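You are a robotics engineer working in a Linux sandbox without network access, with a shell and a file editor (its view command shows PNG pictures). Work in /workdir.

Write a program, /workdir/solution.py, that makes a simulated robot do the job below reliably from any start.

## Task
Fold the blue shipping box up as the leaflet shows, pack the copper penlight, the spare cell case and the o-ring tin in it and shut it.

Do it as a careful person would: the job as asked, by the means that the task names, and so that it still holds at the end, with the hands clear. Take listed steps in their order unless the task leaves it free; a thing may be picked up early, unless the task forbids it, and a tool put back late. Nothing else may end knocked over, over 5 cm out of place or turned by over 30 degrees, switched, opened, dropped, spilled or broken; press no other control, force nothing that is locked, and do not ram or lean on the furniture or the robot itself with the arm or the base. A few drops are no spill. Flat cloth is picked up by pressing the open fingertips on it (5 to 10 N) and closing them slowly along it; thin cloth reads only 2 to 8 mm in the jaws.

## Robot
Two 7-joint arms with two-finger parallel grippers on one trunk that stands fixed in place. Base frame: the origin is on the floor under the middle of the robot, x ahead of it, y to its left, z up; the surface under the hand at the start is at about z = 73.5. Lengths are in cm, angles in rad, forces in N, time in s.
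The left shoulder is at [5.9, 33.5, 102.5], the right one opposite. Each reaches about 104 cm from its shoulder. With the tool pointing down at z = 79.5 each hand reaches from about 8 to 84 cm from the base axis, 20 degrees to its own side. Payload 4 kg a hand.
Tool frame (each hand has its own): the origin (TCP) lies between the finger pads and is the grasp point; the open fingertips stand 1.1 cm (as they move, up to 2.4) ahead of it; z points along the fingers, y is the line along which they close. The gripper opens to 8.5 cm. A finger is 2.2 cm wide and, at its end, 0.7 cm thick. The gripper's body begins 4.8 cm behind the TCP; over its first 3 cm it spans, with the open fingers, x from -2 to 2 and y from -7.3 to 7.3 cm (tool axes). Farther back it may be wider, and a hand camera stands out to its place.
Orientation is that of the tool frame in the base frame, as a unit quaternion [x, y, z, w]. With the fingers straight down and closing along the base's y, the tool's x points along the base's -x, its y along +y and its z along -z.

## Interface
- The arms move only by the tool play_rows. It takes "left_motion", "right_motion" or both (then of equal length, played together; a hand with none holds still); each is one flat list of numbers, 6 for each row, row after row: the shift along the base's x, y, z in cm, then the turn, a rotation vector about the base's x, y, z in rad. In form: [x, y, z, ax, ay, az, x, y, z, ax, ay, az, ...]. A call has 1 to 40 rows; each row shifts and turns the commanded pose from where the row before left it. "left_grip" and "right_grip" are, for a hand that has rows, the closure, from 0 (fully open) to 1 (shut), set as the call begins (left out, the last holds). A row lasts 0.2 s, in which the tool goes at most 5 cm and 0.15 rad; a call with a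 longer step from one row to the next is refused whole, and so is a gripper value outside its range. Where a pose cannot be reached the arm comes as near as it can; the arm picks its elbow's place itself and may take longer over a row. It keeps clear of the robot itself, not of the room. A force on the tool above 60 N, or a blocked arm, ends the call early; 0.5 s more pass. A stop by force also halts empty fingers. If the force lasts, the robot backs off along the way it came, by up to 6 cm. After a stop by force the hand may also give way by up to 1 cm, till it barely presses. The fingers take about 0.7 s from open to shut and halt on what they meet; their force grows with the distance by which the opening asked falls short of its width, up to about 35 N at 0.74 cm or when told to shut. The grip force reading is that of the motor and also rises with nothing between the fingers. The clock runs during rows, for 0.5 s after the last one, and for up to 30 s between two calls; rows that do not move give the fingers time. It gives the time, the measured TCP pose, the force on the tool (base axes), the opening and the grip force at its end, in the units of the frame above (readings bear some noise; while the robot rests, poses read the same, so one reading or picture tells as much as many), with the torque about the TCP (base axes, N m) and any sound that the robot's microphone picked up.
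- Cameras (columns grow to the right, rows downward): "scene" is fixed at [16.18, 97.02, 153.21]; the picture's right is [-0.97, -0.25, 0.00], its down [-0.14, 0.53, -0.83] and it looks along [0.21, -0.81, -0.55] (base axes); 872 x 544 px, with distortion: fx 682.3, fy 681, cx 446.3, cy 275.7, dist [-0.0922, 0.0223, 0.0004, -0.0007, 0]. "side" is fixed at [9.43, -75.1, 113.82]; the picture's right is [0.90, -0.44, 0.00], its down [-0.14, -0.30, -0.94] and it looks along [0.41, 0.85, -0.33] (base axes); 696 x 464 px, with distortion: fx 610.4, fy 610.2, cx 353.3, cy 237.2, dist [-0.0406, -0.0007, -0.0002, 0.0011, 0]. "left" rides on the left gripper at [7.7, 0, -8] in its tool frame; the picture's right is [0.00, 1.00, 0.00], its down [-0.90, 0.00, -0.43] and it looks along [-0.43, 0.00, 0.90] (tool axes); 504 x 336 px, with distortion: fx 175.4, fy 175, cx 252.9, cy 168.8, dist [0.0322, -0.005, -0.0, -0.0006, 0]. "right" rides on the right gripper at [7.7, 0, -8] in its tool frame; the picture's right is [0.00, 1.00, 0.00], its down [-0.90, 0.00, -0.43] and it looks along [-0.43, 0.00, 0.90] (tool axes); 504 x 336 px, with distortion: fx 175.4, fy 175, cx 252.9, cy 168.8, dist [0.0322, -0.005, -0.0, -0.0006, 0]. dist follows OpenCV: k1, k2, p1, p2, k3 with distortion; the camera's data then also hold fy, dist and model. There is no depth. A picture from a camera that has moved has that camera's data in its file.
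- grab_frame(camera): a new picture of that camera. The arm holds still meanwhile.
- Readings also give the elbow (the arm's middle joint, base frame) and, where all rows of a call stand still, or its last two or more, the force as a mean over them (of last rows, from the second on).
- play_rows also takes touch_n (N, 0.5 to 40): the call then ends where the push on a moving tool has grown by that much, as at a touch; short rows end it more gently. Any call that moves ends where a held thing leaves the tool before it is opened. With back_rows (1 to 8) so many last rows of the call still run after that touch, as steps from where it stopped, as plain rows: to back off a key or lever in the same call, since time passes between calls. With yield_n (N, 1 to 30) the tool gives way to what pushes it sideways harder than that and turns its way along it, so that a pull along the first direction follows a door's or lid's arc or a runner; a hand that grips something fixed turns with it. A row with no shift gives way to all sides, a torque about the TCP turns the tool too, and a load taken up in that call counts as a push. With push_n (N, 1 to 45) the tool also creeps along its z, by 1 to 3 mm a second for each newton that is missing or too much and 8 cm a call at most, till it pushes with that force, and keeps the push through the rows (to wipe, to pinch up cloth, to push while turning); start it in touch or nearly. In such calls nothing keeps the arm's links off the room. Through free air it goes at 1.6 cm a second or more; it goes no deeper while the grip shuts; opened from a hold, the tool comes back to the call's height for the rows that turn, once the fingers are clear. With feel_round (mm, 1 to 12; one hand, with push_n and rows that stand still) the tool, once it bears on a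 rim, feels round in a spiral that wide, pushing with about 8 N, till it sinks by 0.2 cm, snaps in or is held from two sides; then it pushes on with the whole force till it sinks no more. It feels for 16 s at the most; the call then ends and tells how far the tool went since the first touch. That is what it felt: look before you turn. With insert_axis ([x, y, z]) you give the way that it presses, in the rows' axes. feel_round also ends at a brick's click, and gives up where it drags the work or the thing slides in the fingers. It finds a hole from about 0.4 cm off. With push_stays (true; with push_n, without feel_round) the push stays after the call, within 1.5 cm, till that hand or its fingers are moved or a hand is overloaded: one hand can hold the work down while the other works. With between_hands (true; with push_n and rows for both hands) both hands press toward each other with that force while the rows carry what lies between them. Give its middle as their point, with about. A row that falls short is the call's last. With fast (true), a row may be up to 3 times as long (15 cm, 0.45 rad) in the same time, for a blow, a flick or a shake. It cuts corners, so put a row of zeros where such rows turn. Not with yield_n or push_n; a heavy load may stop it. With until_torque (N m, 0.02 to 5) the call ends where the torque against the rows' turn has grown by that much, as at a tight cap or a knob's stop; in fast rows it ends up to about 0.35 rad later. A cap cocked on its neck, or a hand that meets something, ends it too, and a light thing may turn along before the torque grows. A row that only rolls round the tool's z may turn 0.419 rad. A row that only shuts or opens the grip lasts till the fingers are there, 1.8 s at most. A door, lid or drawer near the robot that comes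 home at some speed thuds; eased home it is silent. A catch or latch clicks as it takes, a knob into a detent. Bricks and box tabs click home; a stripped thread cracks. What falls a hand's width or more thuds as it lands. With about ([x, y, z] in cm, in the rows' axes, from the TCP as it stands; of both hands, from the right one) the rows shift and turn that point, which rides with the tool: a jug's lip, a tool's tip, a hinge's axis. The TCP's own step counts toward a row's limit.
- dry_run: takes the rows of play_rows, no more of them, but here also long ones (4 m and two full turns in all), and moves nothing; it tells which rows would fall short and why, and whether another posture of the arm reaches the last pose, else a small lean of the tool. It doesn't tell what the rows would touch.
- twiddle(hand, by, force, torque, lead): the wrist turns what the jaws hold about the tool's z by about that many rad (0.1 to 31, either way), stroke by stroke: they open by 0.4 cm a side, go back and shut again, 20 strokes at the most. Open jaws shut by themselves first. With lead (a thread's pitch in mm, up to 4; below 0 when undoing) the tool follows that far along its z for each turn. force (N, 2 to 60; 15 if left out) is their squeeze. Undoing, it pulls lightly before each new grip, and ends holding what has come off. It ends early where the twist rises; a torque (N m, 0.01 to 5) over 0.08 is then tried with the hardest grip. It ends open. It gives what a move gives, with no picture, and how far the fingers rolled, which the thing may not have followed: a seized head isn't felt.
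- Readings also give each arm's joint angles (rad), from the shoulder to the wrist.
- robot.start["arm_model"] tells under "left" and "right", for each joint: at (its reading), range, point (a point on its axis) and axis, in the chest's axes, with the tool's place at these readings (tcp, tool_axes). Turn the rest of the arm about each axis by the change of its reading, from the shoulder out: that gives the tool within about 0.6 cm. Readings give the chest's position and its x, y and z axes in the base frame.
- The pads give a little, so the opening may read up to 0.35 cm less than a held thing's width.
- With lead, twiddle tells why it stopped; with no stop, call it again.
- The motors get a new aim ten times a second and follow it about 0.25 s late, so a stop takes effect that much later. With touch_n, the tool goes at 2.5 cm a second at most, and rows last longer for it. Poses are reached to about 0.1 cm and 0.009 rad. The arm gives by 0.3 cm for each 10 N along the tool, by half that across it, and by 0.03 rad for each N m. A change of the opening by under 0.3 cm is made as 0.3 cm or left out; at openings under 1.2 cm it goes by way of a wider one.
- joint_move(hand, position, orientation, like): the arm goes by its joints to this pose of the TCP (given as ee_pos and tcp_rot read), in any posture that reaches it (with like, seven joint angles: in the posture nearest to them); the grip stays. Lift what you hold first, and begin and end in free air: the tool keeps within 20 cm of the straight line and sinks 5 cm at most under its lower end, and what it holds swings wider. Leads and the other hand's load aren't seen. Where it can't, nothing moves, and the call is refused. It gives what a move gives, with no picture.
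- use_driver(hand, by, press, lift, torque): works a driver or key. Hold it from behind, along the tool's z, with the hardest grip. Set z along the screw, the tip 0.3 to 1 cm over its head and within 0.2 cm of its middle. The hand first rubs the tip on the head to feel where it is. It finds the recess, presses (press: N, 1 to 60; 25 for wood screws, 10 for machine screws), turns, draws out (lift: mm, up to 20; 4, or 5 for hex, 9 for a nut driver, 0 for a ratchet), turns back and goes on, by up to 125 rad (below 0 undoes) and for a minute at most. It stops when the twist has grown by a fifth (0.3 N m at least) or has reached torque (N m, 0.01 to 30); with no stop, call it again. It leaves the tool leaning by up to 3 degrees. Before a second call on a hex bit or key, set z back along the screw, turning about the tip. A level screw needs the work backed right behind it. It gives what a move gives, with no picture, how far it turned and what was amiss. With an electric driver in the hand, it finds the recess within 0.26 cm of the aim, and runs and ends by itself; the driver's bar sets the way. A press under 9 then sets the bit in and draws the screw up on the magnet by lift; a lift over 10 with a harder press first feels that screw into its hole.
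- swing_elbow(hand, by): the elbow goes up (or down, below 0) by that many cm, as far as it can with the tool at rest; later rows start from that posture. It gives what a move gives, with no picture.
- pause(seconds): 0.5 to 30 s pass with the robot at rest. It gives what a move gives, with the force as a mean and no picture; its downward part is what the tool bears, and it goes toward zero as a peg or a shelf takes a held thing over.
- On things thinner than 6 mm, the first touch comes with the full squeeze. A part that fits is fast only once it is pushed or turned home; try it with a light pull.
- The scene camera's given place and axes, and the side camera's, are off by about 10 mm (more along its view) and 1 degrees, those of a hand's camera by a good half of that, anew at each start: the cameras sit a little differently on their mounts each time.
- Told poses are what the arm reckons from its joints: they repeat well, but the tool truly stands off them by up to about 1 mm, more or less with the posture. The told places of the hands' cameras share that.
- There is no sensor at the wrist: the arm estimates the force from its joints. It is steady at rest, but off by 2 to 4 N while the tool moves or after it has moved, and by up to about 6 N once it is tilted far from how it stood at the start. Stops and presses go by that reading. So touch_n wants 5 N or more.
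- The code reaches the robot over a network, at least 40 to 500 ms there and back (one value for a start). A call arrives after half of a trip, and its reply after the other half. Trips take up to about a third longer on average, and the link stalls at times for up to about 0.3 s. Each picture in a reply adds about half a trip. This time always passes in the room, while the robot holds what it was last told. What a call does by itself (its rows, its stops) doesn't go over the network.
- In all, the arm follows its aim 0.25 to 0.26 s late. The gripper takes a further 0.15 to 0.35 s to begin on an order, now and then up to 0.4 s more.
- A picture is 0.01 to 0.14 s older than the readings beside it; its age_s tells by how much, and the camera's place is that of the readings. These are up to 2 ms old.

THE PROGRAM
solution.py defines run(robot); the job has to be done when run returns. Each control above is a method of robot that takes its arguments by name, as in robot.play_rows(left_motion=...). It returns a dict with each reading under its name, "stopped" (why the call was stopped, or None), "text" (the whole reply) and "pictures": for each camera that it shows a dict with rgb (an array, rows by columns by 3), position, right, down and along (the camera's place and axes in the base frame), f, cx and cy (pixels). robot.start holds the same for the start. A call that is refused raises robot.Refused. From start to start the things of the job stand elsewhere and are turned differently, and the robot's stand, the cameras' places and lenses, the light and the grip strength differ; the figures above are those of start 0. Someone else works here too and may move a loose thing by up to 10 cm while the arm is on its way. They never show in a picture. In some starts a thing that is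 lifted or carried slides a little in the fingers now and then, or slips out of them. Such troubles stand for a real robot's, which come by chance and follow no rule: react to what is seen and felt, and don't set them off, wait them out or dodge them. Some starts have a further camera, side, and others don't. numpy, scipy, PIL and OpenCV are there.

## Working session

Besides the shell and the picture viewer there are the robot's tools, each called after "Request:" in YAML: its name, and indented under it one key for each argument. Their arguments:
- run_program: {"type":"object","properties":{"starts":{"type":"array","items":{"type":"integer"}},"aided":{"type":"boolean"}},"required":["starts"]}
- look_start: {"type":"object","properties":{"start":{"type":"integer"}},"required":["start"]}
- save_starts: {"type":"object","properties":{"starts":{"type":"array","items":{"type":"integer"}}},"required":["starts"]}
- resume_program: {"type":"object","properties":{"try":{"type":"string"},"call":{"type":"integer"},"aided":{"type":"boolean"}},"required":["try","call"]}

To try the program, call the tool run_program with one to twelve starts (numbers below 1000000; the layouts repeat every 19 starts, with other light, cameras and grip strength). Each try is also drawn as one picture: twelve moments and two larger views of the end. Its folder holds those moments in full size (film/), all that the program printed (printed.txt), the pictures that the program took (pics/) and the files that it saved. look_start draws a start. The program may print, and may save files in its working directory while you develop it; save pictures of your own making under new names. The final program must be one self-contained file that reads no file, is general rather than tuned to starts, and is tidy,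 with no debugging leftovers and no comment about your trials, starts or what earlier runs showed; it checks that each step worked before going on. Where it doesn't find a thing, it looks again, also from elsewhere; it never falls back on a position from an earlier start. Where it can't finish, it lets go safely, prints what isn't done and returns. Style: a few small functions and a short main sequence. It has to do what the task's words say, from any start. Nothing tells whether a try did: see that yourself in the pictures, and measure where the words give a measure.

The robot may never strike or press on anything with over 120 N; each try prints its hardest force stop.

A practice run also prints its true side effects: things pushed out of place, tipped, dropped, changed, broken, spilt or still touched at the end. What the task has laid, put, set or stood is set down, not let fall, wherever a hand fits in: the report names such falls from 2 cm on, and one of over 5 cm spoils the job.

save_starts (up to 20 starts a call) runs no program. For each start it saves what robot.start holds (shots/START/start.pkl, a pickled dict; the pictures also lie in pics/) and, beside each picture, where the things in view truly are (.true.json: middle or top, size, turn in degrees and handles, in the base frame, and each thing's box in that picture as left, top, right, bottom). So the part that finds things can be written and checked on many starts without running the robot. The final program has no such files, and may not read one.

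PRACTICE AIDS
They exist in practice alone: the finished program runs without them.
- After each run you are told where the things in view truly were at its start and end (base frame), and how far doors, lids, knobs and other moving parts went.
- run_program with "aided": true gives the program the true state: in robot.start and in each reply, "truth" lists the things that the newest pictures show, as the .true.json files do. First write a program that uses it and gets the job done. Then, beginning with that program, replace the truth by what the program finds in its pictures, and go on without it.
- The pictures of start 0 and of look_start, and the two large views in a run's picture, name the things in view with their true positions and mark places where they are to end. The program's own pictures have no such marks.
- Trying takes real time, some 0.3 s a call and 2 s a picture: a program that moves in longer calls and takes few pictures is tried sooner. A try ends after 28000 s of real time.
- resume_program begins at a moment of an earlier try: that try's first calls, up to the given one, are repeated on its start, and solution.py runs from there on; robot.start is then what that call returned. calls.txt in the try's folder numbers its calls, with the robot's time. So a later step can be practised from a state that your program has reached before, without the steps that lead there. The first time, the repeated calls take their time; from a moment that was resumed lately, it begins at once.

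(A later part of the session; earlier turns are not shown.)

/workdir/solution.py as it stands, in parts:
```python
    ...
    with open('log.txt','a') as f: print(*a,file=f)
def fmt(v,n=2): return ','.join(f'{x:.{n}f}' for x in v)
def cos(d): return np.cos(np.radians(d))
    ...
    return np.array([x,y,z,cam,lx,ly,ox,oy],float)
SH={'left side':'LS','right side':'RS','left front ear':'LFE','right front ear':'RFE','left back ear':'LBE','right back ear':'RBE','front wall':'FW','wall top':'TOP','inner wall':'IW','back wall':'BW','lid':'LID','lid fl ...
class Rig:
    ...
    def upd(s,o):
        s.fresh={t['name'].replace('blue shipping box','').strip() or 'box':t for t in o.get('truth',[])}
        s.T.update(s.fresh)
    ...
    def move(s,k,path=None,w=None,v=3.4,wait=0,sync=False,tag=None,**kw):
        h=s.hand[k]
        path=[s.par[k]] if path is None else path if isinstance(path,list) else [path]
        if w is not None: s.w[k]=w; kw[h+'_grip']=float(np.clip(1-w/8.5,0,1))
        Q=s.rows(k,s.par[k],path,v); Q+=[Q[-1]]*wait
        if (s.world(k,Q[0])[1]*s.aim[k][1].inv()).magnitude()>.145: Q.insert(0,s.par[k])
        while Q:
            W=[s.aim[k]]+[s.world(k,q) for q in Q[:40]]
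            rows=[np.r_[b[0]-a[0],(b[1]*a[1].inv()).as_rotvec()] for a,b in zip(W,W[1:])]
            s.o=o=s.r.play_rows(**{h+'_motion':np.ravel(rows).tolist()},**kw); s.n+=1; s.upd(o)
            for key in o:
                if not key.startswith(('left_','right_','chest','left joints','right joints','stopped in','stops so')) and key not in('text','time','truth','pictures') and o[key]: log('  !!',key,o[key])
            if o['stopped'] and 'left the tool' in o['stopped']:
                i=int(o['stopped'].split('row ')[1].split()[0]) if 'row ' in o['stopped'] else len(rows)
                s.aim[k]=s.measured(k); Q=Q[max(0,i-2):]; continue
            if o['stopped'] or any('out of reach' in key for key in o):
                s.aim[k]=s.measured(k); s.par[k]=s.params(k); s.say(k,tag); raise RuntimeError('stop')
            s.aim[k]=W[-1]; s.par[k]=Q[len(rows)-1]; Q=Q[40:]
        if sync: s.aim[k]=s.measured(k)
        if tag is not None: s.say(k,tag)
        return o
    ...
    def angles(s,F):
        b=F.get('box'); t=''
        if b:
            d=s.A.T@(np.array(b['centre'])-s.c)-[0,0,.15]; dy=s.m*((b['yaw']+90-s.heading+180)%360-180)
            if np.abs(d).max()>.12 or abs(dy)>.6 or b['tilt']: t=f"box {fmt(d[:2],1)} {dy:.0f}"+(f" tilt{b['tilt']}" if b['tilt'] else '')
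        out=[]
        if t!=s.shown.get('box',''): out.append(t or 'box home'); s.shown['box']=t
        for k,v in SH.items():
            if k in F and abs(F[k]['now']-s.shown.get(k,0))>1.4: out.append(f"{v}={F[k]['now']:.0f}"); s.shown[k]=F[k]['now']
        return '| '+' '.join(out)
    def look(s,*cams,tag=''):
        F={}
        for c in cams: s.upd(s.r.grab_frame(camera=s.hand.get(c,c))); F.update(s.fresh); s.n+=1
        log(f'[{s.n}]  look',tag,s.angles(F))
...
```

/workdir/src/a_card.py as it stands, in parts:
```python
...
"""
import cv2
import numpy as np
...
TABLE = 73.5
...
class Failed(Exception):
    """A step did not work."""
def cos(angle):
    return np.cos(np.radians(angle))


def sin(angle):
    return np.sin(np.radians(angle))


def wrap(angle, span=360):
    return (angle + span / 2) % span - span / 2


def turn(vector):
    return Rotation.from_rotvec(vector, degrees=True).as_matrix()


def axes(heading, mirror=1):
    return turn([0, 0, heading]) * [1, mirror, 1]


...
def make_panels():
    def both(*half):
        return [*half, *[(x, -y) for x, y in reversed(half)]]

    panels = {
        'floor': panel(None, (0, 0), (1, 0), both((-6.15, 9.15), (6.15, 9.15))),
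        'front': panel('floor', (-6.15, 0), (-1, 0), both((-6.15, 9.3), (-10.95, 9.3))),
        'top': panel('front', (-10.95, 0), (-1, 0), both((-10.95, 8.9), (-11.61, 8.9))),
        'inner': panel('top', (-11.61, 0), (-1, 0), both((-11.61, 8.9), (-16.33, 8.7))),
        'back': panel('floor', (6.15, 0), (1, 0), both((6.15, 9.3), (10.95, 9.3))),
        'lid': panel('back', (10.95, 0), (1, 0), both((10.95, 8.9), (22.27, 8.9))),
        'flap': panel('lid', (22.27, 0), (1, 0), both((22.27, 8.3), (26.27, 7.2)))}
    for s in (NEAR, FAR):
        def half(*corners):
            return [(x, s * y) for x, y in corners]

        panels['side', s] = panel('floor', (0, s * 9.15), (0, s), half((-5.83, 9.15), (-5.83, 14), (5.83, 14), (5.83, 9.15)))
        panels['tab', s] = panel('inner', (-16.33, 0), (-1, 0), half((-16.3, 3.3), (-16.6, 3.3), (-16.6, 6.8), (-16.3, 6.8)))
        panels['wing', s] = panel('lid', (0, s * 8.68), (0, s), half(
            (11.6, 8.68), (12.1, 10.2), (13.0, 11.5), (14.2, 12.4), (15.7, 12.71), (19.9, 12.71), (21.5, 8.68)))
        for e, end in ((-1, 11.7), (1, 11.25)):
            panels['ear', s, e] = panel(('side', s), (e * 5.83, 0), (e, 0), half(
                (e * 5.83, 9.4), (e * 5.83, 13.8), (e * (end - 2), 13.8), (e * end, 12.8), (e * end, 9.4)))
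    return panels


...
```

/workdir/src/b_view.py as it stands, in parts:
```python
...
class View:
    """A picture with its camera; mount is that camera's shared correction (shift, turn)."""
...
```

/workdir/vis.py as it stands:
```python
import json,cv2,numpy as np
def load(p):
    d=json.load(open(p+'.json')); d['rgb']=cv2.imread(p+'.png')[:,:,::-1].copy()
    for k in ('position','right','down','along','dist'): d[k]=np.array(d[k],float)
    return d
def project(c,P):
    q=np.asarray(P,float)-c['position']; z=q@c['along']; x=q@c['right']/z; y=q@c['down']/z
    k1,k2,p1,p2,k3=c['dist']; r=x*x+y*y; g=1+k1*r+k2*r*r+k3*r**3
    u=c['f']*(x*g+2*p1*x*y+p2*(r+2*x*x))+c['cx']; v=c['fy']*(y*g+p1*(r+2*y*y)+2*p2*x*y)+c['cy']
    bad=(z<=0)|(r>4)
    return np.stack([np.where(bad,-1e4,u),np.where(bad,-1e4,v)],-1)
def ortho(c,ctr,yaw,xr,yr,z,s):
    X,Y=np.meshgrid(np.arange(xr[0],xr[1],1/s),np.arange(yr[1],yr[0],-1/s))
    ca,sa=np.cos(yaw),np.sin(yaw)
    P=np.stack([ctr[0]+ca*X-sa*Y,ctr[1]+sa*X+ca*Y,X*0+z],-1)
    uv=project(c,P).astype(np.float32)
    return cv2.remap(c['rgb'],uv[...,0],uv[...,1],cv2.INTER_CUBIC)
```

View /tmp/m.png

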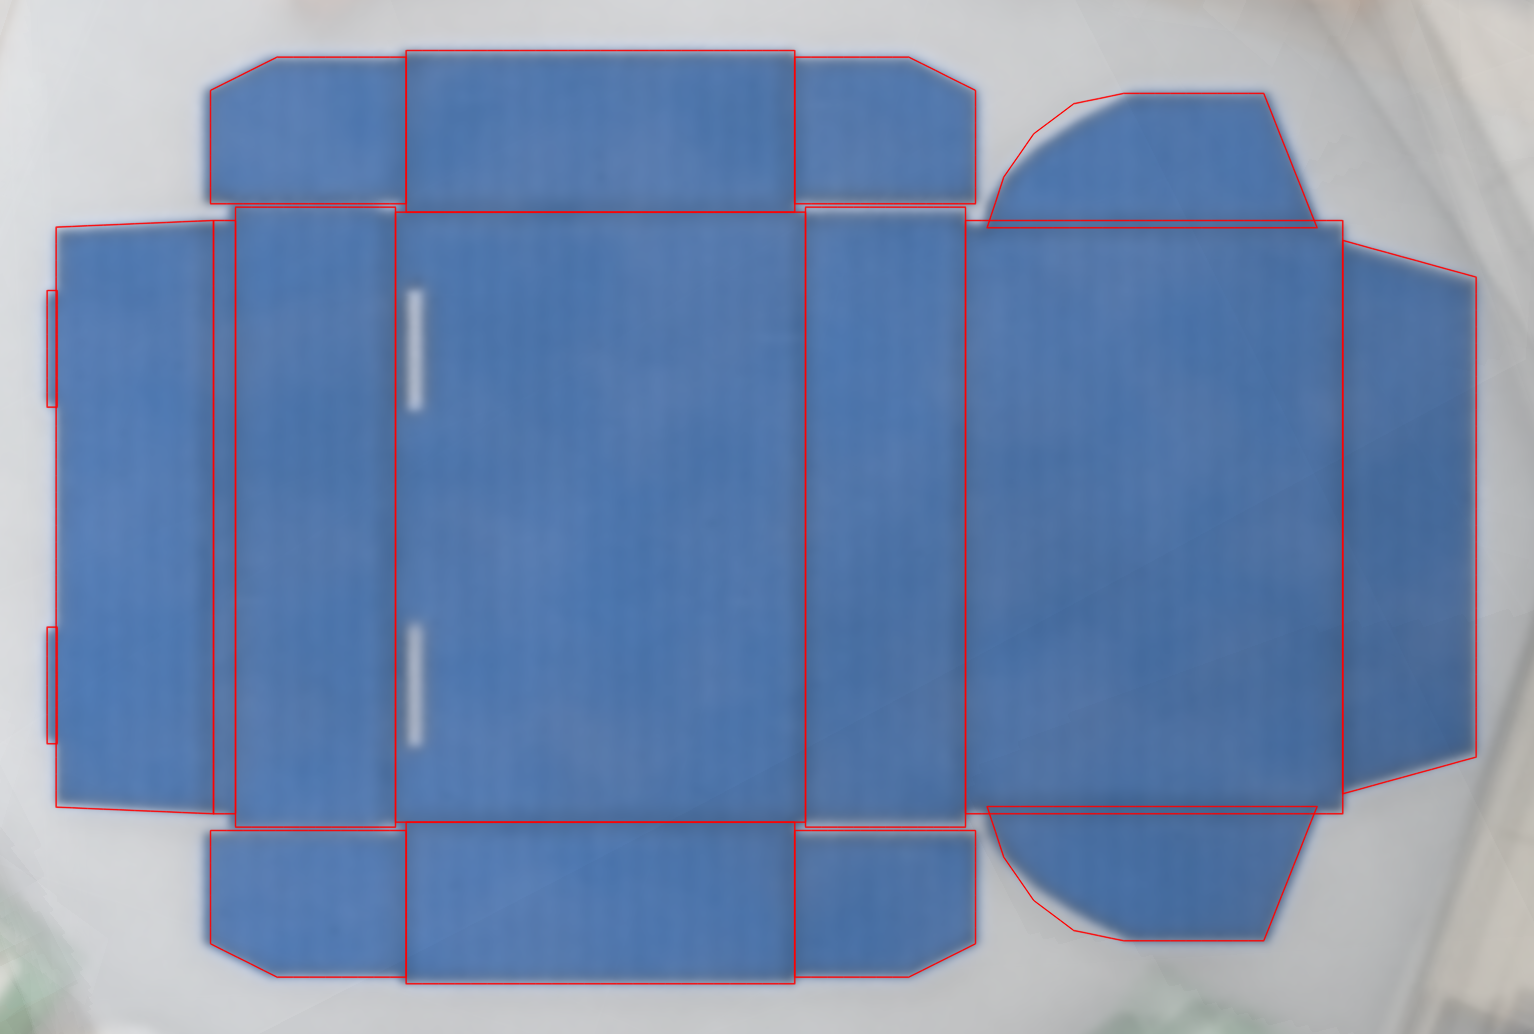

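```bash
cd /workdir && python3 - <<'EOF'
import re
s=open('src/a_card.py').read()
s=s.replace("both((-6.15, 9.3), (-10.95, 9.3))","both((-6.15, 9.2), (-10.95, 9.2))").replace("both((-10.95, 8.9), (-11.61, 8.9))","both((-10.95, 8.85), (-11.61, 8.85))").replace("both((-11.61, 8.9), (-16.33, 8.7))","both((-11.61, 8.85), (-16.33, 8.65))")
s=s.replace("both((6.15, 9.3), (10.95, 9.3))","both((6.15, 9.2), (10.95, 9.2))").replace("both((10.95, 8.9), (22.27, 8.9))","both((10.95, 8.7), (22.27, 8.7))").replace("both((22.27, 8.3), (26.27, 7.2))","both((22.27, 8.2), (26.27, 7.1))")
s=s.replace("(12.1, 10.2), (13.0, 11.5), (14.2, 12.4), (15.7, 12.71), (19.9, 12.71), (21.5, 8.68)","(12.2, 10.1), (13.3, 11.3), (14.6, 12.15), (16.1, 12.7), (19.9, 12.7), (21.5, 8.68)")
open('src/a_card.py','w').write(s)
EOF
python3 t2.py; python3 - <<'EOF'
import pickle,numpy as np
np.set_printoptions(precision=2,suppress=True,linewidth=200)
for s in range(19):
    d=pickle.load(open(f'/workdir/shots/{s}/start.pkl','rb'))
    print(s,np.array(d['left_joint angles']),np.array(d['right_joint angles']),np.array(d['left_tcp_rot']),np.array(d['right_tcp_rot']),list(d['pictures']))
print(d['arm_model']['left'])
EOF
cat runs/033_start3/log.txt | cut -c1-400
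```

```text
0 [ 0.02 -0.21  0.09] [-0.13 -0.43  0.32  0.26  0.53 -0.46 -0.63 -0.14  0.25 -0.49  0.15 -0.7 ] 0.992 0.4 0.3
1 [-0.03 -0.04 -0.08] [ 0.71 -0.7   1.1   0.07 -0.42 -0.84  0.09  0.04 -0.13  0.3  -0.77 -0.58] 0.996 0.4 0.3
2 [-0.03 -0.03  0.18] [-0.21  0.06  0.54  0.32  0.49 -0.84  0.58  0.02  0.62  0.14  0.03  0.12] 0.994 0.4 0.3
6 [ 0.04 -0.01  0.23] [ 0.43  0.06  0.72  0.2   0.41 -0.13  0.7   0.28  0.68  0.35 -0.21 -0.45] 0.999 0.4 0.3
8 [ 0.07 -0.12  0.06] [ 0.71 -0.06 -0.92  0.4   0.15  0.1   0.49 -0.37 -0.06 -0.11 -0.17  0.62] 0.99 0.4 0.2
10 [ 0.06 -0.08 -0.2 ] [-0.01  0.01 -0.95  0.2  -0.31 -0.45 -0.04 -0.37  0.86  0.11  0.33  0.05] 0.994 0.4 0.3
15 [0.01 0.21 0.07] [-0.72  0.06 -0.81 -0.23  0.08 -0.14  0.24  0.54  1.01 -0.2   0.18 -0.  ] 0.995 0.4 0.3
0 [-0.23  0.46 -0.68  1.57  0.3   1.22  2.64] [-0.46  0.55 -1.11  1.48  0.49  1.41  2.47] [ 0.  1. -0.  0.] [0. 1. 0. 0.] ['scene', 'right', 'left', 'side']
1 [-0.34  0.46 -0.84  1.51  0.35  1.33  2.61] [-0.12  0.3  -0.74  1.49  0.21  1.43  2.52] [-0.  1. -0.  0.] [0. 1. 0. 0.] ['scene', 'right', 'left', 'side']
2 [-0.08  0.48 -0.58  1.45  0.27  1.29  2.62] [-0.25  0.55 -0.91  1.4   0.43  1.4   2.48] [ 0.  1. -0.  0.] [0. 1. 0. 0.] ['scene', 'right', 'left', 'side']
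3 [ 0.38  0.51 -0.36  1.47  0.19  1.19  2.37] [ 0.07  0.62  0.8   1.26 -0.44  1.43 -2.45] [0. 1. 0. 0.] [0. 1. 0. 0.] ['scene', 'right', 'left', 'side']
4 [ 0.01  0.53 -0.59  1.33  0.29  1.37  2.54] [-0.31  0.27 -0.89  1.55  0.21  1.42  2.56] [0. 1. 0. 0.] [-0.  1.  0.  0.] ['scene', 'right', 'left', 'side']
5 [-0.1   0.52 -0.62  1.52  0.31  1.2   2.57] [ 0.62  0.54  1.05  1.53 -0.47  1.35 -2.66] [-0.  1.  0.  0.] [-0.  1.  0.  0.] ['scene', 'right', 'left', 'side']
6 [-0.14  0.54 -0.76  1.43  0.38  1.31  2.51] [-0.23  0.52 -0.87  1.36  0.4   1.44  2.51] [0. 1. 0. 0.] [0. 1. 0. 0.] ['scene', 'right', 'left', 'side']
7 [-0.05  0.55 -0.72  1.29  0.35  1.43  2.5 ] [-0.82  0.64 -1.54  1.59  0.64  1.54  2.41] [ 0.  1.  0. -0.] [ 0.  1. -0.  0.] ['scene', 'right', 'left', 'side']
8 [-0.12  0.5  -0.73  1.32  0.33  1.44  2.55] [-0.04  0.31 -0.66  1.49  0.19  1.41  2.52] [-0.  1.  0.  0.] [-0.  1.  0.  0.] ['scene', 'right', 'left', 'side']
9 [-0.31  0.38 -0.67  1.56  0.24  1.28  2.74] [-0.04  0.34 -0.69  1.5   0.22  1.38  2.48] [0. 1. 0. 0.] [0. 1. 0. 0.] ['scene', 'right', 'left', 'side']
10 [ 0.06  0.37 -0.62  1.46  0.21  1.38  2.45] [-0.63  0.68 -1.16  1.42  0.63  1.44  2.62] [ 0.  1. -0.  0.] [-0.  1.  0.  0.] ['scene', 'right', 'left', 'side']
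11 [ 0.18  0.61 -0.52  1.21  0.29  1.39  2.47] [-0.85  0.58 -1.4   1.5   0.57  1.53  2.61] [ 0.  1. -0.  0.] [0. 1. 0. 0.] ['scene', 'right', 'left', 'side']
12 [ 0.25  0.62 -0.5   1.04  0.28  1.53  2.47] [ 0.06  0.65  0.66  1.3  -0.39  1.32 -2.54] [0. 1. 0. 0.] [0. 1. 0. 0.] ['scene', 'right', 'left', 'side']
13 [-0.19  0.44 -0.67  1.47  0.27  1.32  2.65] [-0.58  0.63 -1.33  1.5   0.61  1.49  2.38] [ 0.  1. -0.  0.] [ 0.  1.  0. -0.] ['scene', 'right', 'left', 'side']
14 [ 0.12  0.4  -0.59  1.46  0.22  1.35  2.42] [ 0.36  0.51  0.87  1.61 -0.41  1.22 -2.55] [-0.  1.  0.  0.] [-0.  1.  0.  0.] ['scene', 'right', 'left', 'side']
15 [-0.34  0.55 -0.9   1.58  0.45  1.23  2.5 ] [-0.11  0.61 -0.78  1.44  0.43  1.27  2.44] [-0.  1.  0.  0.] [0. 1. 0. 0.] ['scene', 'right', 'left', 'side']
16 [ 0.37  0.74 -0.27  0.8   0.18  1.63  2.58] [ 0.18  0.74  0.9   1.22 -0.56  1.42 -2.48] [0. 1. 0. 0.] [-0.  1.  0.  0.] ['scene', 'right', 'left', 'side']
17 [-0.12  0.52 -0.69  1.44  0.33  1.31  2.55] [-0.64  0.57 -1.28  1.55  0.55  1.44  2.47] [-0.  1.  0.  0.] [0. 1. 0. 0.] ['scene', 'right', 'left', 'side']
18 [-0.24  0.4  -0.61  1.59  0.24  1.22  2.72] [-0.61  0.66 -1.37  1.54  0.65  1.47  2.36] [0. 1. 0. 0.] [0. 1. 0. 0.] ['scene', 'right', 'left', 'side']
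{'at': [-0.23492, 0.4023, -0.6065, 1.59471, 0.23998, 1.21981, 2.72428], 'range': [[-3.05433, 3.05433], [-2.19911, 2.19911], [-3.05433, 3.05433], [0.03491, 2.53073], [-3.05433, 3.05433], [-2.04204, 2.04204], [-3.05433, 3.05433]], 'point': [[6.0, 33.0, -12.84], [5.88, 33.52, 0.0], [13.74, 36.06, 19.36], [21.54, 37.39, 38.86], [39.23, 28.87, 31.84], [48.32, 24.83, 28.2], [48.32, 24.81, 11.45]], 'axis': [[0.0, 0.0, -1.0], [-0.2327, 0.9725, 0.0], [0.3807, 0.0911, 0.9202], [0.3189, 0.9212, -0.2231], [0.8586, -0.3805, -0.3436], [0.4052, 0.9143, 0.0001], [0.0003, 0.0, -1.0]], 'slides': [False, False, False, False, False, False, False], 'tcp': [48.32, 24.81, -2.75], 'tool_axes': [[-1.0, -0.0002, -0.0003], [-0.0002, 1.0, 0.0], [0.0003, 0.0, -1.0]]}
[2] 3s view b:2.98,5.95,30.01 F -1,-1,-0 w8.5 oth -1,0,0 | box -7.8,-0.7 77
[3]  look  | 
[4] 7s view b:7.92,-0.00,22.89 F -2,2,0 w8.5 oth -1,0,-0 | 
[5]  look  | 
[6] 10s view b:2.98,-7.04,29.99 F -1,1,-1 w8.5 oth -2,1,-1 | 
[7]  look  | 
[9] 16s view f:-2.94,6.01,29.94 F -1,-1,0 w8.5 oth -3,-0,-0 | 
[10]  look  | 
  !! right hand out of reach, approached as far as the arm can row 3 (row 3: joint 6, 7 at its end (1 is at the shoulder); short by 0.3 cm and 0.052 rad)
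[11] 17s view f:-4.09,4.82,28.54 F -0,-1,1 w8.5 oth -3,0,-0 | 
```

```bash
cd /workdir && for r in 019 020 021 022 029 030 031 032; do echo "=== $r"; sed -n '/^def run/,$p' runs/${r}_start7/solution.py; done; for r in 021 022 031 032; do echo "== $r"; cut -c1-150 runs/${r}_start7/log.txt; done
```

```text
=== 019
def run(robot):
    x=X(robot,(45.6,-1.6,1))
    roll2(x)
=== 020
def run(robot):
    x=X(robot,(45.6,-1.6,1))
    roll3(x)
=== 021
def run(robot):
    x=X(robot,(45.75,-1.7,2))
    G=lambda z,l=0:P(-5.8,1,z,270,0,l)
    mv(x,1,G(2.2),w=1.8,hold=3,tag='open')
    mv(x,1,G(2.2),w=0.4,hold=4,tag='pinch')
    for z in (1.7,1.2,.7,.3):
        o=mv(x,1,G(z),v=.25,hold=1,tag='down')
    log(o['text'])
    x.look('left')
    mv(x,1,G(1.8),w=5,hold=3,tag='open')
    x.look('left','right')
=== 022
def run(robot):
    x=X(robot,(45.9,-1.9,2))
    G=lambda z,l=10:P(-5.8,3.5,z,270,0,l)
    H=lambda z:P(-5.5,-3,z,-270,0,-12,1.1)
    mv(x,1,P(-5.8,1,2.2,270),w=2.2,hold=3,tag='open')
    mv(x,1,G(1.6),v=.5)
    mv(x,1,G(1.6),w=.8,hold=4,tag='pinch')
    mv(x,-1,[P(4,-1,9,-270,10,-15),H(9),H(6.5)],hold=1,sync=True)
    for z in (5.5,5.0,4.6,4.2,3.8,3.4):
        o=mv(x,-1,H(z),v=.25,hold=1,tag='down')
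    x.look('left')
    mv(x,-1,H(7))
    mv(x,1,G(1.8),w=5,hold=3,tag='open')
    x.look('left','right')
=== 029
def run(robot):
    g=Rig(robot,(39.0,-0.6),2)
    g.move(BACK,P(10,30,12,180))
    G=lambda z:P(-5.8,0,z,-90)
    g.move(FRONT,[G(10),G(2.2)],w=4); g.move(FRONT,w=0,wait=4)
    g.frame((45,-8),90); g.move(FRONT,G(2.3),v=1.5,tag='carried'); g.move(FRONT,w=4,wait=3); rise(g,FRONT,10); g.look(FRONT); g.frame()
    wing(g,1); wing(g,-1); flap(g)
=== 030
def run(robot):
    g=Rig(robot,(45.6,-7.9),89.7)
    backwall(g)
    for b,l in ((45,25),(60,35),(80,40),(86,50),(86,60),(86,68)): g.move(BACK,LP(b,l),v=1,tag=f'{b} {l}')
    g.look(BACK,FRONT,'scene')
=== 031
def run(robot):
    g=Rig(robot,(45.6,-7.9),89.7)
    backwall(g)
    for b,l in ((45,25),(60,35),(80,40),(86,50),(86,60),(86,68)): g.move(BACK,LP(b,l),v=1,tag=f'{b} {l}')
    g.look(BACK,FRONT,'scene')
=== 032
def run(robot):
    g=Rig(robot,(45.8,-8.1),90)
    tuck(g)
== 021
[1] open l:-5.70,1.01,2.03 F -0,-0,-0 w1.9 | box -0.3,-0.2,0.2 0 tilt1  LS=87 RS=87 LFE=90 RFE=90 LBE=84 RBE=82 FW=90 TOP=45 IW=117 BW=1
[2] pinch l:-5.84,1.03,2.01 F -2,-2,0 w1.0 | box 0.0,-0.2,0.2 0 tilt1  FW=91 TOP=56 IW=122
[3] down l:-5.70,1.00,1.75 F -2,-0,4 w0.9 | box 0.2,-0.2,-0.0 0 tilt0  TOP=59 IW=121 BW=0
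[4] down l:-5.70,1.00,1.74 F -4,2,15 w0.9 | 
[5] down l:-5.72,0.99,1.65 F -5,4,22 w0.9 | TOP=60 IW=119
[6] down l:-5.71,0.89,1.27 F -5,3,22 w0.9 | box 0.2,-0.2,0.1 0 tilt0 
time: 218.1
left_ee_pos: [39.99, -0.98, 77.22]
left_tcp_rot: [0.697, 0.717, -0.002, 0.008]
left_wrist_force: [-4.9, 3.3, 22.5]
left_wrist_torque: [0.17, 0.14, 0.05]
left_width: 0.91
left_grasp_force: 14.8
left_joint angles: [0.984, 0.763, 0.318, 1.754, -0.361, 0.667, -2.068]
left_elbow: [22.6, 9.0, 132.73]
right_ee_pos: [50.4, -2.14, 76.37]
right_tcp_rot: [0.702, -0.689, -0.181, -0.005]
right_wrist_force: [-0.7, -0.8, 0.2]
right_wrist_torque: [-0.16, -0.13, 0.05]
right_width: 0.0
right_grasp_force: 23.6
right_joint angles: [-0.103, 1.325, -1.22, 1.361, 0.881, 1.169, -2.599]
right_elbow: [46.32, -38.09, 113.3]
left joints allow a turn about the tool's z of: [6.283, -1.571]
chest position: [-0.05, 0.01, 102.48]
chest axes: [[1.0, 0.0, 0.0004], [0.0, 1.0, -0.0001], [-0.0004, 0.0001, 1.0]]
[7]  look  |    (unseen: FLAP LW RW )
[8] open l:-5.72,1.02,1.65 F 1,-2,1 w5.0 | box -0.1,-0.2,-0.0 0 tilt0  FW=88 TOP=45 IW=100
[10]  look  |    (unseen: FLAP LW RW )
== 022
[1] open l:-5.79,0.93,2.11 F 1,-1,2 w2.3 | box -0.4,-0.2,-0.0 1 tilt0  LS=87 RS=87 LFE=90 LBE=84 RBE=82 FW=89 TOP=46 IW=110
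[3] pinch l:-5.89,3.50,1.40 F -2,-0,1 w1.1 | box -0.0,1.6,-0.0 0 tilt0  FW=90 TOP=55 IW=121
[5] down r:-5.42,-2.93,5.50 F -0,1,0 w0.0 | box 0.1,1.6,0.1 0 tilt0  TOP=58 IW=120
[6] down r:-5.36,-2.94,5.23 F -1,-0,6 w0.0 | 
[7] down r:-5.30,-2.93,5.16 F -0,-2,13 w0.0 | TOP=60
[8] down r:-5.28,-2.91,5.08 F -1,-3,18 w0.0 | box 0.1,1.6,-0.0 0 tilt0  TOP=64 IW=116
  !! heard click, click
[9] down r:-5.21,-2.90,4.88 F -2,-3,23 w0.0 | box 0.1,1.6,0.1 0 tilt0  LS=89 RS=89 TOP=80 IW=100
[10] down r:-5.02,-2.80,4.47 F 2,-0,22 w0.0 | box -0.0,1.5,0.1 -1 tilt0  FW=90
[11]  look  |    (unseen: RFE FLAP LW )
[13] open l:-5.82,3.53,1.55 F 0,-2,1 w5.0 | box 0.1,1.5,0.1 0 tilt0  TOP=78
[15]  look  | RFE=90   (unseen: FLAP LW RW )
== 031
[2] 337s steady f:-5.43,-0.00,5.27 F -1,5,21 w0.0 oth -2,0,-0 | LS=89 RS=89 LBE=84 RBE=82 FW=90 TOP=75 IW=104 FLAP=79 LW=90
[4] 341s edge b:22.16,-0.06,-0.05 F 9,0,3 w0.0 oth -3,3,20 | box -0.2,-0.1 0 FLAP=94 RW=93
[5] 343s lifted b:19.60,-0.09,6.98 F 8,2,7 w0.0 oth -4,3,21 | box -0.3,-0.1 0 LID=38 FLAP=88
[6] 345s lifted b:16.61,-0.09,9.60 F 4,-0,7 w0.0 oth -4,3,20 | LID=58 FLAP=82
[7] 348s released b:21.57,-0.12,2.93 F -1,-0,3 w0.0 oth -4,3,21 | box -0.3,-0.2 0 LID=24 FLAP=79
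[8] 350s again b:14.59,-0.06,8.12 F -0,1,3 w0.0 oth -4,3,20 | BW=10 LID=51
[9] 352s under b:11.87,-0.05,1.77 F -2,1,1 w0.0 oth -4,3,20 | BW=7 LID=43
[10]  look  | 
[11] 353s bw 30 b:11.12,-0.16,2.37 F 7,2,2 w0.0 oth -5,3,21 | box -0.3,-0.2 0 tilt1 BW=16
[12] 354s bw 45 b:10.00,-0.26,3.25 F 6,0,4 w0.0 oth -5,3,21 | box -0.3,-0.2 0 RBE=84 BW=36 LID=32
[13] 355s bw 60 b:8.87,-0.20,3.78 F 5,2,5 w0.0 oth -5,2,22 | LBE=86 RBE=86 BW=52 LID=26
[14] 356s bw 75 b:7.76,-0.20,4.43 F 8,3,11 w0.0 oth -5,2,21 | LBE=88 RBE=88 BW=67
[15] 358s bw 92 b:6.14,-0.22,4.79 F 2,4,17 w0.0 oth -4,2,21 | LBE=89 RBE=89 BW=87
[16]  look  | 
[17]  pause 3 | 
[18] 364s rel b:20.07,-0.15,5.98 F -1,-0,4 w0.0 oth -5,2,21 | LBE=85 RBE=85
[19]  look  | 
[20] 367s 45 25 b:13.03,-0.22,12.76 F -2,1,1 w0.0 oth -4,2,21 | BW=44
[21] 369s 60 35 b:7.85,-0.24,14.12 F -1,-1,1 w0.0 oth -4,2,21 | box -0.2,-0.2 0 RBE=87 BW=61 LID=32
[22] 371s 80 40 b:2.31,-0.26,13.52 F -1,0,2 w0.0 oth -4,2,21 | RBE=89 BW=79 LID=39
[23] 373s 86 50 b:-0.41,-0.26,11.84 F -3,0,3 w0.0 oth -4,2,21 | BW=88 LID=46
[24] 375s 86 60 b:-1.56,-0.27,10.63 F 1,-1,2 w0.0 oth -4,2,21 | RBE=90 BW=90 LID=52
[25] 376s 86 68 b:-2.27,-0.20,9.45 F -1,1,3 w0.0 oth -4,2,21 | LBE=90 LID=61
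[28]  look  | 
== 032
[1] 378s round f:-7.25,0.22,7.16 F -0,-1,1 w0.0 oth -1,0,2 | RS=89 LBE=90 RBE=90 FW=90 TOP=74 IW=104 BW=90 LID=61 FLAP=78 LW=90 RW=93
[2] 380s push f:-4.33,0.20,6.26 F -2,-1,1 w0.0 oth -0,-0,4 | LS=89 LID=60 FLAP=111
[3] 382s lid b:-2.70,-0.09,8.37 F 1,1,3 w0.0 oth -2,0,1 | box -0.2,-0.1 0 LID=68 FLAP=119
[4] 383s push f:-4.78,0.15,5.94 F -0,1,13 w0.0 oth -1,-0,1 | box home FLAP=110
[5] 384s lid b:-3.12,-0.04,7.35 F 2,2,7 w0.0 oth -3,1,10 | LID=76 FLAP=114
[6]  look  | 
[7] 386s away f:-8.98,0.25,6.02 F 0,0,1 w0.0 oth -2,-1,3 | LID=79 FLAP=98
[8] 387s lid b:-3.55,-0.01,5.94 F -1,-0,4 w0.0 oth 0,-0,1 | box -0.4,-0.1 0 LID=88 FLAP=92
[9] 388s lid b:-3.70,-0.05,5.27 F -2,1,7 w0.0 oth 0,-0,1 | box -0.5,-0.1 -1 LID=93 FLAP=87
[10] 389s lid b:-3.71,-0.05,5.24 F 1,4,15 w0.0 oth 0,-0,1 | 
[11] 390s lid b:-3.71,-0.06,5.24 F 1,5,23 w0.0 oth 0,0,1 | 
[12] 391s lid b:-3.72,-0.06,5.24 F 3,7,32 w0.0 oth 0,0,1 | 
[13]  look  | 
[14]  pause 2 | 
[16]  pause 2 | box -0.3,-0.1 -1 BW=87
[19]  look  | 
[20]  pause 5 | 
```

```bash
cd /workdir && cat > src/c_rig.py <<'EOF'


# ---------------------------------------------------------------- the arms

def tip(width):
    """How far the fingertips stand ahead of the TCP."""
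    return np.sqrt(5.75 ** 2 - (width / 2 - 0.57) ** 2) - 3.3


def P(x, y, z, camera, lean=(0, 0), edge=(0, 0)):
    """A fingertip pose: its place, the hand camera's bearing, the hand's lean along x and y,
    and which point of the fingertips, from their middle, is at that place."""
    return np.array([x, y, z, camera, *lean, *edge], float)


class Arm:
    def __init__(self, rig, name):
        self.rig, self.name = rig, name
        self.side = 1 if name == 'left' else -1
        self.width, self.mount = self.read('width'), np.zeros(6)
        self.aim, self.at = self.measured(), None

    def read(self, key):
        return np.array(self.rig.reply[f'{self.name}_{key}'])

    def measured(self):
        return self.read('ee_pos'), Rotation.from_quat(self.read('tcp_rot'))

    def force(self):
        return self.read('wrist_force') @ self.rig.axes

    def middle(self):
        """The camera's bearing with the wrist in the middle of its range."""
        return wrap(self.rig.mirror * (-35 * self.side - self.rig.pose[2]) + 90) - 90

    def to_base(self, pose):
        frame = self.rig.axes @ turn([-pose[5], pose[4], 0])
        x, z = frame @ [cos(pose[3]), sin(pose[3]), 0], -frame[:, 2]
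        place = self.rig.to_base(pose[:3]) + frame @ [-pose[6], -pose[7], tip(self.width)]
        return place, Rotation.from_matrix(np.c_[x, np.cross(z, x), z])

    def to_work(self, place, rotation):
        up = rotation.apply([0, 0, -1]) @ self.rig.axes
        lean = up[:2] / (np.hypot(*up[:2]) + 1e-9) * np.degrees(np.arccos(min(up[2], 1)))
        x, y, _ = turn([lean[1], -lean[0], 0]) @ (rotation.apply([1, 0, 0]) @ self.rig.axes)
        point = self.rig.to_work(place + rotation.apply([0, 0, tip(self.width)]))
        return self.in_range(P(*point, np.degrees(np.arctan2(y, x)), lean))

    def in_range(self, pose):
        return np.r_[pose[:3], self.middle() + wrap(pose[3] - self.middle()), pose[4:]]

    def plan(self, path, step=3.4):
        """TCP poses, one to a row, along a path of fingertip poses."""
        poses = []
        for goal in map(self.in_range, path):
            for count in range(int(np.linalg.norm((goal - self.at)[:3]) / step) + 2, 300):
                leg = [self.to_base(pose) for pose in np.linspace(self.at, goal, count)]
                shifts, turns = np.linalg.norm(np.reshape(differences(leg), (-1, 2, 3)), axis=2).T
                if shifts.max() < 3.4 and turns.max() < (0.13 if shifts.max() > 1e-6 else 0.4):
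                    break
            poses += leg if turns.max() > 0.13 else leg[1:]
            self.at = goal
        return poses

    def move(self, *path, width=None, grip=None, step=3.4, wait=0):
        """Follow a path; the fingers go to width, or squeeze a thing of that width with grip 1."""
        orders = {}
        if width is not None:
            self.width = width
            orders[f'{self.name}_grip'] = grip or float(np.clip(1 - width / 8.5, 0, 1))
        poses = self.plan(path or [self.at], step)
        self.rig.play({self: poses + poses[-1:] * wait}, **orders)

    def approach(self, *path, **how):
        """Move through free air and note the arm's sag, which the next move takes out."""
        self.move(*path, wait=1, **how)
        self.aim = self.measured()

    def raised(self, height):
        return np.r_[self.at[:2], max(height, self.at[2]), self.at[3:]]


def differences(poses):
    return [np.r_[q - p, (b * a.inv()).as_rotvec()] for (p, a), (q, b) in zip(poses, poses[1:])]


class Rig:
    """The robot, the work frame and what is known of the card."""

    def __init__(self, robot):
        self.robot, self.reply, self.heard = robot, robot.start, ''
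        self.arms = [Arm(self, 'left'), Arm(self, 'right')]
        self.angles = {}

    def set_frame(self, pose, mirror=None):
        self.pose, self.mirror = np.array(pose, float), mirror or self.mirror
        self.axes = axes(pose[2], self.mirror)
        self.back, self.front = self.arms[::self.mirror]
        for arm in self.arms:
            arm.at = arm.to_work(*arm.aim)

    def to_base(self, point):
        return point @ self.axes.T + [*self.pose[:2], TABLE]

    def to_work(self, point):
        return (point - np.array([*self.pose[:2], TABLE])) @ self.axes

    def note(self, reply):
        self.reply = reply
        self.heard += str(reply.get('heard') or '')

    def play(self, plans, **orders):
        """Send the arms through their TCP poses; raises Failed where an arm is held up."""
        row, count = 0, max(map(len, plans.values()))
        plans = {arm: plans.get(arm, [arm.aim]) for arm in self.arms}
        while row < count:
            motions = {}
            for arm, poses in plans.items():
                poses = [arm.aim] + (poses + poses[-1:] * count)[row:min(row + 40, count)]
                if poses[-1] is not arm.aim:
                    motions[f'{arm.name}_motion'] = np.ravel(differences(poses)).tolist()
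                arm.aim = poses[-1]
            self.note(self.robot.play_rows(**motions, **orders))
            stopped = self.reply['stopped'] or next((key for key in self.reply if 'out of reach' in key), '')
            row, orders = row + 40, {}
            if stopped:
                for arm in self.arms:
                    arm.aim = arm.measured()
                if 'left the tool' not in stopped:
                    self.set_frame(self.pose)
                    raise Failed(stopped)
                done = re.search(r'row (\d+)', stopped)
                row = min(row - 41 + int(done[1]) if done else row, count - 1)

    def place_arm(self, arm, pose):
        """Go to a pose by the joints, into a posture with the elbow out and the wrist free."""
        arm.at = arm.in_range(pose)
        place, rotation = arm.to_base(arm.at)
        roll = np.radians(arm.middle() - arm.at[3]) * arm.side * self.mirror
        self.note(self.robot.joint_move(hand=arm.name, position=place.tolist(), orientation=rotation.as_quat().tolist(),
                                        like=[-0.2, 0.5, -0.8, 1.45, 0.35, 1.35, float(roll)]))
        for each in self.arms:
            each.aim = each.measured()
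        self.set_frame(self.pose)

    def pause(self, seconds):
        self.note(self.robot.pause(seconds=seconds))

    def look(self, *arms):
        return [View(self.robot.grab_frame(camera=arm.name)['pictures'][arm.name], arm.mount)
                for arm in arms or self.arms]
EOF
sed -i 's/^import cv2$/import re\n\nimport cv2/' src/a_card.py
cat > src/z_dev.py <<'EOF'


# ================= DEV LAYER
import pickle, traceback, sys
np.set_printoptions(precision=2,suppress=True,linewidth=200)
def log(*a):
    with open('log.txt','a') as f: print(*a,file=f)
def fmt(v,n=2): return ','.join(f'{x:.{n}f}' for x in v)
class Spy:
    def __init__(s,robot): s.r=robot; s.start=robot.start; s.Refused=robot.Refused; s.n=0; s.T={}; s.shown={}; s.rig=None; s.shots=[]; s.upd(robot.start)
    def upd(s,o):
        s.fresh={t['name'].replace('blue shipping box','').strip() or 'box':t for t in o.get('truth',[])}; s.T.update(s.fresh)
    def names(s):
        m=getattr(s.rig,'mirror',1); N={'front wall':'front','wall top':'top','inner wall':'inner','back wall':'back','lid':'lid','lid flap':'flap'}
        for w,k in (('left',m),('right',-m)): N.update({f'{w} side':('side',k),f'{w} front ear':('ear',k,-1),f'{w} back ear':('ear',k,1),f'{w} lid wing':('wing',k)})
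        return N
    def state(s):
        out=[]; b=s.fresh.get('box'); g=s.rig
        if b and hasattr(g,'pose'):
            d=g.to_work(np.array(b['centre'])); dy=g.mirror*wrap(b['yaw']+90-g.pose[2])
            now=np.r_[d[:2],dy/5,b['tilt']/5]
            if np.abs(now-s.shown.get('box',9)).max()>.14: out.append(f"box {fmt(d[:2],1)} {dy:.0f}"+(f" tilt{b['tilt']}" if b['tilt'] else '')); s.shown['box']=now
        for k,v in s.names().items():
            if k in s.fresh and abs(s.fresh[k]['now']-s.shown.get(k,0))>1.9: out.append(f"{short(v)}={s.fresh[k]['now']:.0f}"); s.shown[k]=s.fresh[k]['now']
        return '| '+' '.join(out)
    def __getattr__(s,name):
        def call(**kw):
            o=getattr(s.r,name)(**kw); s.n+=1; s.upd(o); g=s.rig
            st=[f for f in traceback.extract_stack() if f.name not in('call','play','move','approach','look','<listcomp>','<lambda>','pause','place_arm')][-1]
            t=f'[{s.n}] {o.get("time",0):.0f}s {st.name}'
            if name=='grab_frame':
                t+=' look '+kw['camera'][0]
                if hasattr(g,'pose'):
                    s.shots.append(dict(n=s.n,cam=kw['camera'],truth=dict(s.T),fresh=list(s.fresh),pose=g.pose,mirror=g.mirror,angles=dict(g.angles),mounts={a.name:a.mount.copy() for a in g.arms},widths=[a.width for a in g.arms],stack=[f.name for f in traceback.extract_stack()][-7:]))
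                    pickle.dump(s.shots,open('shots.pkl','wb'))
            else:
                old=g.reply; g.reply=o
                for a in g.arms:
                    if a.name+'_motion' in kw or kw.get('hand')==a.name:
                        p,R=a.measured(); pw,Rw=a.to_base(a.at); loc=Rw.inv().apply(g.to_base(a.at[:3])-pw); loc[2]=tip(a.read('width'))
                        t+=f" {'b' if a is g.back else 'f'}:{fmt(g.to_work(p+R.apply(loc)))} F {fmt(a.force(),0)} w{a.read('width'):.1f}"
                        j=a.read('joint angles')
                        if (np.abs(j)>[2.85,2,2.85,2.35,2.85,1.9,2.85]).any() or j[3]<.4 or name=='joint_move': t+=' J '+fmt(j)
                    elif np.abs(a.force()).max()>6: t+=f' (oth {fmt(a.force(),0)})'
                g.reply=old
            for key in o:
                if not key.startswith(('left_','right_','chest','left joints','right joints','stopped in','stops so')) and key not in('text','time','truth','pictures') and o[key]: t+=f' !! {key}: {o[key]}'
            log(t,s.state())
            return o
        return call
_init=Rig.__init__
def _new(self,robot): robot.rig=self; _init(self,robot)
Rig.__init__=_new
def short(v):
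    if isinstance(v,str): return {'front':'FW','top':'TOP','inner':'IW','back':'BW','lid':'LID','flap':'FLAP'}[v]
    return ('n' if v[1]>0 else 'f')+{'side':'S','wing':'W','ear':'E'}[v[0]]+('' if len(v)<3 else 'b' if v[2]>0 else 'f')
def dev(main):
    def wrapped(robot):
        try: main(Spy(robot))
        except Exception: log(traceback.format_exc()[-900:])
    return wrapped
EOF
cat > mk.sh <<'EOF'
#!/bin/bash
# mk.sh [main-file]: dev build
cat /workdir/src/[a-z]_*.py ${1:-/dev/null} > /workdir/solution.py; echo 'run=dev(run)' >> /workdir/solution.py; python3 -c "import sys; sys.path.insert(0,'/workdir'); import solution"
EOF
chmod +x mk.sh
cat > m.py <<'EOF'
def run(robot):
    rig=Rig(robot); rig.set_frame((46,-3,90),1)
    for arm in rig.arms: rig.place_arm(arm,P(arm.side*17,6,29,90))
    rig.look()
    for x,y,z,c in ((14,0,16,0),(14,-8,29,-90)):
        rig.play({arm:arm.plan([np.r_[arm.at[:3],90-arm.side*(90-c),arm.at[4:]],P(arm.side*x,y,z,90-arm.side*(90-c))]) for arm in rig.arms},left_grip=1,right_grip=1)
        rig.look()
EOF
./mk.sh m.py
```

```text
(no output)
```

Request:
run_program:
  starts: [22,24]
  aided: true

```text
start 22: the program ran to its end; ended at 30 s after 10 calls; force stops 0; side effects: none; picture: runs/034_start22/film.png
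truly, at the start (base frame, cm): blue shipping box middle [46.7, -9.8, 73.6], turned 77.0 degrees; copper penlight middle [43.6, 12.9, 74.5], turned -69.0 degrees; blue shipping box inside top [46.5, -9.7, 73.8], turned 77.0 degrees; spare cell case middle [52.5, -34.2, 74.4], turned -34.0 degrees; o-ring tin middle [29.0, -25.5, 74.4], turned -114.0 degrees; burnt board middle [50.5, -46.5, 74.9], turned -90.0 degrees; lamp thumb nut middle [41.5, -60.0, 82.3], turned -90.0 degrees; ribbed parts rest middle [40.0, -46.5, 74.1], turned -90.0 degrees; blue shipping box left front ear middle [52.7, -23.0, 73.6], turned to -0.0 degrees (shut 90.0, open 0.0); blue shipping box right back ear middle [41.0, 3.4, 73.6], turned to 0.0 degrees (shut 90.0, open 0.0); blue shipping box right side middle [49.3, 1.5, 73.6], turned to 0.0 degrees (shut 90.0, open 0.0); yellow fuse middle [45.5, 24.5, 75.6], turned -90.0 degrees; blue shipping box left side middle [44.1, -21.0, 73.6], turned to 0.0 degrees (shut 90.0, open 0.0); blue shipping box right lid wing middle [32.6, 4.2, 73.6], turned to 0.0 degrees (shut 90.0, open 0.0); front frame middle [41.5, -65.0, 81.1], turned -90.0 degrees; fuse stand middle [45.5, 24.5, 74.2], turned -90.0 degrees
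truly, at the end (base frame, cm): blue shipping box middle [46.7, -9.8, 73.6], turned 77.0 degrees; copper penlight middle [43.6, 12.9, 74.5], turned -69.0 degrees; blue shipping box inside top [46.5, -9.7, 73.8], turned 77.0 degrees; spare cell case middle [52.5, -34.2, 74.4], turned -34.0 degrees; o-ring tin middle [29.0, -25.5, 74.4], turned -114.0 degrees; blue shipping box front wall middle [55.1, -11.7, 73.6], turned to -0.0 degrees (shut 90.0, open 0.0); blue shipping box wall top middle [57.7, -12.3, 73.6], turned to -0.0 degrees (shut 90.0, open 0.0); blue shipping box left front ear middle [52.7, -23.0, 73.6], turned to -0.0 degrees (shut 90.0, open 0.0); blue shipping box inner wall middle [60.4, -12.9, 73.6], turned to -0.0 degrees (shut 90.0, open 0.0); leaflet middle [76.8, -12.5, 86.8], turned -92.0 degrees; blue shipping box right side middle [49.3, 1.5, 73.6], turned to 0.0 degrees (shut 90.0, open 0.0); blue shipping box left side middle [44.1, -21.0, 73.6], turned to 0.0 degrees (shut 90.0, open 0.0); yellow fuse middle [45.5, 24.5, 75.6], turned -90.0 degrees; blue shipping box right front ear middle [57.8, -0.4, 73.6], turned to -0.0 degrees (shut 90.0, open 0.0); blue shipping box right back ear middle [41.0, 3.4, 73.6], turned to 0.0 degrees (shut 90.0, open 0.0); fuse stand middle [45.5, 24.5, 74.2], turned -90.0 degrees
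truly, parts that move: blue shipping box left front ear turns from 90 (shut) to 0 (open) degrees: -0 at the start, -0 to -0 on the way, -0 at the end; blue shipping box right back ear turns from 90 (shut) to 0 (open) degrees: 0 at the start, 0 to 0 on the way, 0 at the end; blue shipping box right side turns from 90 (shut) to 0 (open) degrees: 0 at the start, 0 to 0 on the way, 0 at the end; blue shipping box left side turns from 90 (shut) to 0 (open) degrees: 0 at the start, 0 to 0 on the way, 0 at the end; blue shipping box right lid wing turns from 90 (shut) to 0 (open) degrees: 0 at the start, 0 to 0 on the way, 0 at the end; blue shipping box left back ear turns from 90 (shut) to 0 (open) degrees: 0 at the start, 0 to 0 on the way, 0 at the end; blue shipping box back wall turns from 90 (shut) to 0 (open) degrees: -0 at the start, -0 to -0 on the way, -0 at the end; blue shipping box left lid wing turns from 90 (shut) to 0 (open) degrees: 0 at the start, 0 to 0 on the way, 0 at the end

start 24: the program ran to its end; ended at 31 s after 10 calls; force stops 0; side effects: none; picture: runs/034_start24/film.png
truly, at the start (base frame, cm): blue shipping box middle [42.8, -4.8, 73.6], turned -75.0 degrees; copper penlight middle [61.4, 18.0, 74.5], turned -121.0 degrees; blue shipping box inside top [43.0, -4.8, 73.8], turned -75.0 degrees; spare cell case middle [61.1, -19.6, 74.4], turned -129.0 degrees; o-ring tin middle [51.7, -23.5, 74.4], turned 76.0 degrees; lamp thumb nut middle [46.5, -50.0, 82.3], turned -90.0 degrees; burnt board middle [55.5, -36.5, 74.9], turned -90.0 degrees; blue shipping box left lid wing middle [56.5, 9.6, 73.6], turned to 0.0 degrees (shut 90.0, open 0.0); blue shipping box left back ear middle [48.1, 8.5, 73.6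], turned to 0.0 degrees (shut 90.0, open 0.0); ribbed parts rest middle [45.0, -36.5, 74.1], turned -90.0 degrees; front frame middle [46.5, -55.0, 81.1], turned -90.0 degrees; cover pane middle [46.5, -55.0, 80.4], turned -90.0 degrees; blue shipping box lid middle [58.9, -0.6, 73.6], turned to -0.0 degrees (shut 90.0, open 0.0); reflector block middle [46.5, -55.0, 79.2], turned -90.0 degrees; blue shipping box back wall middle [51.1, -2.6, 73.6], turned to -0.0 degrees (shut 90.0, open 0.0); blue shipping box left side middle [39.9, 6.4, 73.6], turned to 0.0 degrees (shut 90.0, open 0.0)
truly, at the end (base frame, cm): blue shipping box middle [42.8, -4.8, 73.6], turned -75.0 degrees; copper penlight middle [61.4, 18.0, 74.5], turned -121.0 degrees; blue shipping box inside top [43.0, -4.8, 73.8], turned -75.0 degrees; spare cell case middle [61.1, -19.6, 74.4], turned -129.0 degrees; o-ring tin middle [51.7, -23.5, 74.4], turned 76.0 degrees; blue shipping box left lid wing middle [56.5, 9.6, 73.6], turned to 0.0 degrees (shut 90.0, open 0.0); blue shipping box right back ear middle [54.0, -13.8, 73.6], turned to 0.0 degrees (shut 90.0, open 0.0); blue shipping box left back ear middle [48.1, 8.5, 73.6], turned to 0.0 degrees (shut 90.0, open 0.0); blue shipping box right side middle [45.8, -16.0, 73.6], turned to 0.0 degrees (shut 90.0, open 0.0); blue shipping box right lid wing middle [61.8, -10.6, 73.6], turned to 0.0 degrees (shut 90.0, open 0.0); blue shipping box lid middle [58.9, -0.6, 73.6], turned to -0.0 degrees (shut 90.0, open 0.0); blue shipping box back wall middle [51.1, -2.6, 73.6], turned to -0.0 degrees (shut 90.0, open 0.0); blue shipping box left side middle [39.9, 6.4, 73.6], turned to 0.0 degrees (shut 90.0, open 0.0); blue shipping box lid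 flap middle [66.3, 1.3, 73.6], turned to 0.0 degrees (shut 90.0, open 0.0); blue shipping box right front ear middle [37.3, -18.2, 73.6], turned to -0.0 degrees (shut 90.0, open 0.0); burnt board middle [55.5, -36.5, 74.9], turned -90.0 degrees
truly, parts that move: blue shipping box left lid wing turns from 90 (shut) to 0 (open) degrees: 0 at the start, 0 to 0 on the way, 0 at the end; blue shipping box left back ear turns from 90 (shut) to 0 (open) degrees: 0 at the start, 0 to 0 on the way, 0 at the end; blue shipping box lid turns from 90 (shut) to 0 (open) degrees: -0 at the start, -0 to -0 on the way, -0 at the end; blue shipping box back wall turns from 90 (shut) to 0 (open) degrees: -0 at the start, -0 to -0 on the way, -0 at the end; blue shipping box left side turns from 90 (shut) to 0 (open) degrees: 0 at the start, 0 to 0 on the way, 0 at the end; blue shipping box right side turns from 90 (shut) to 0 (open) degrees: 0 at the start, 0 to 0 on the way, 0 at the end; blue shipping box right front ear turns from 90 (shut) to 0 (open) degrees: -0 at the start, -0 to -0 on the way, -0 at the end; blue shipping box left front ear turns from 90 (shut) to 0 (open) degrees: -0 at the start, -0 to -0 on the way, -0 at the end
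```

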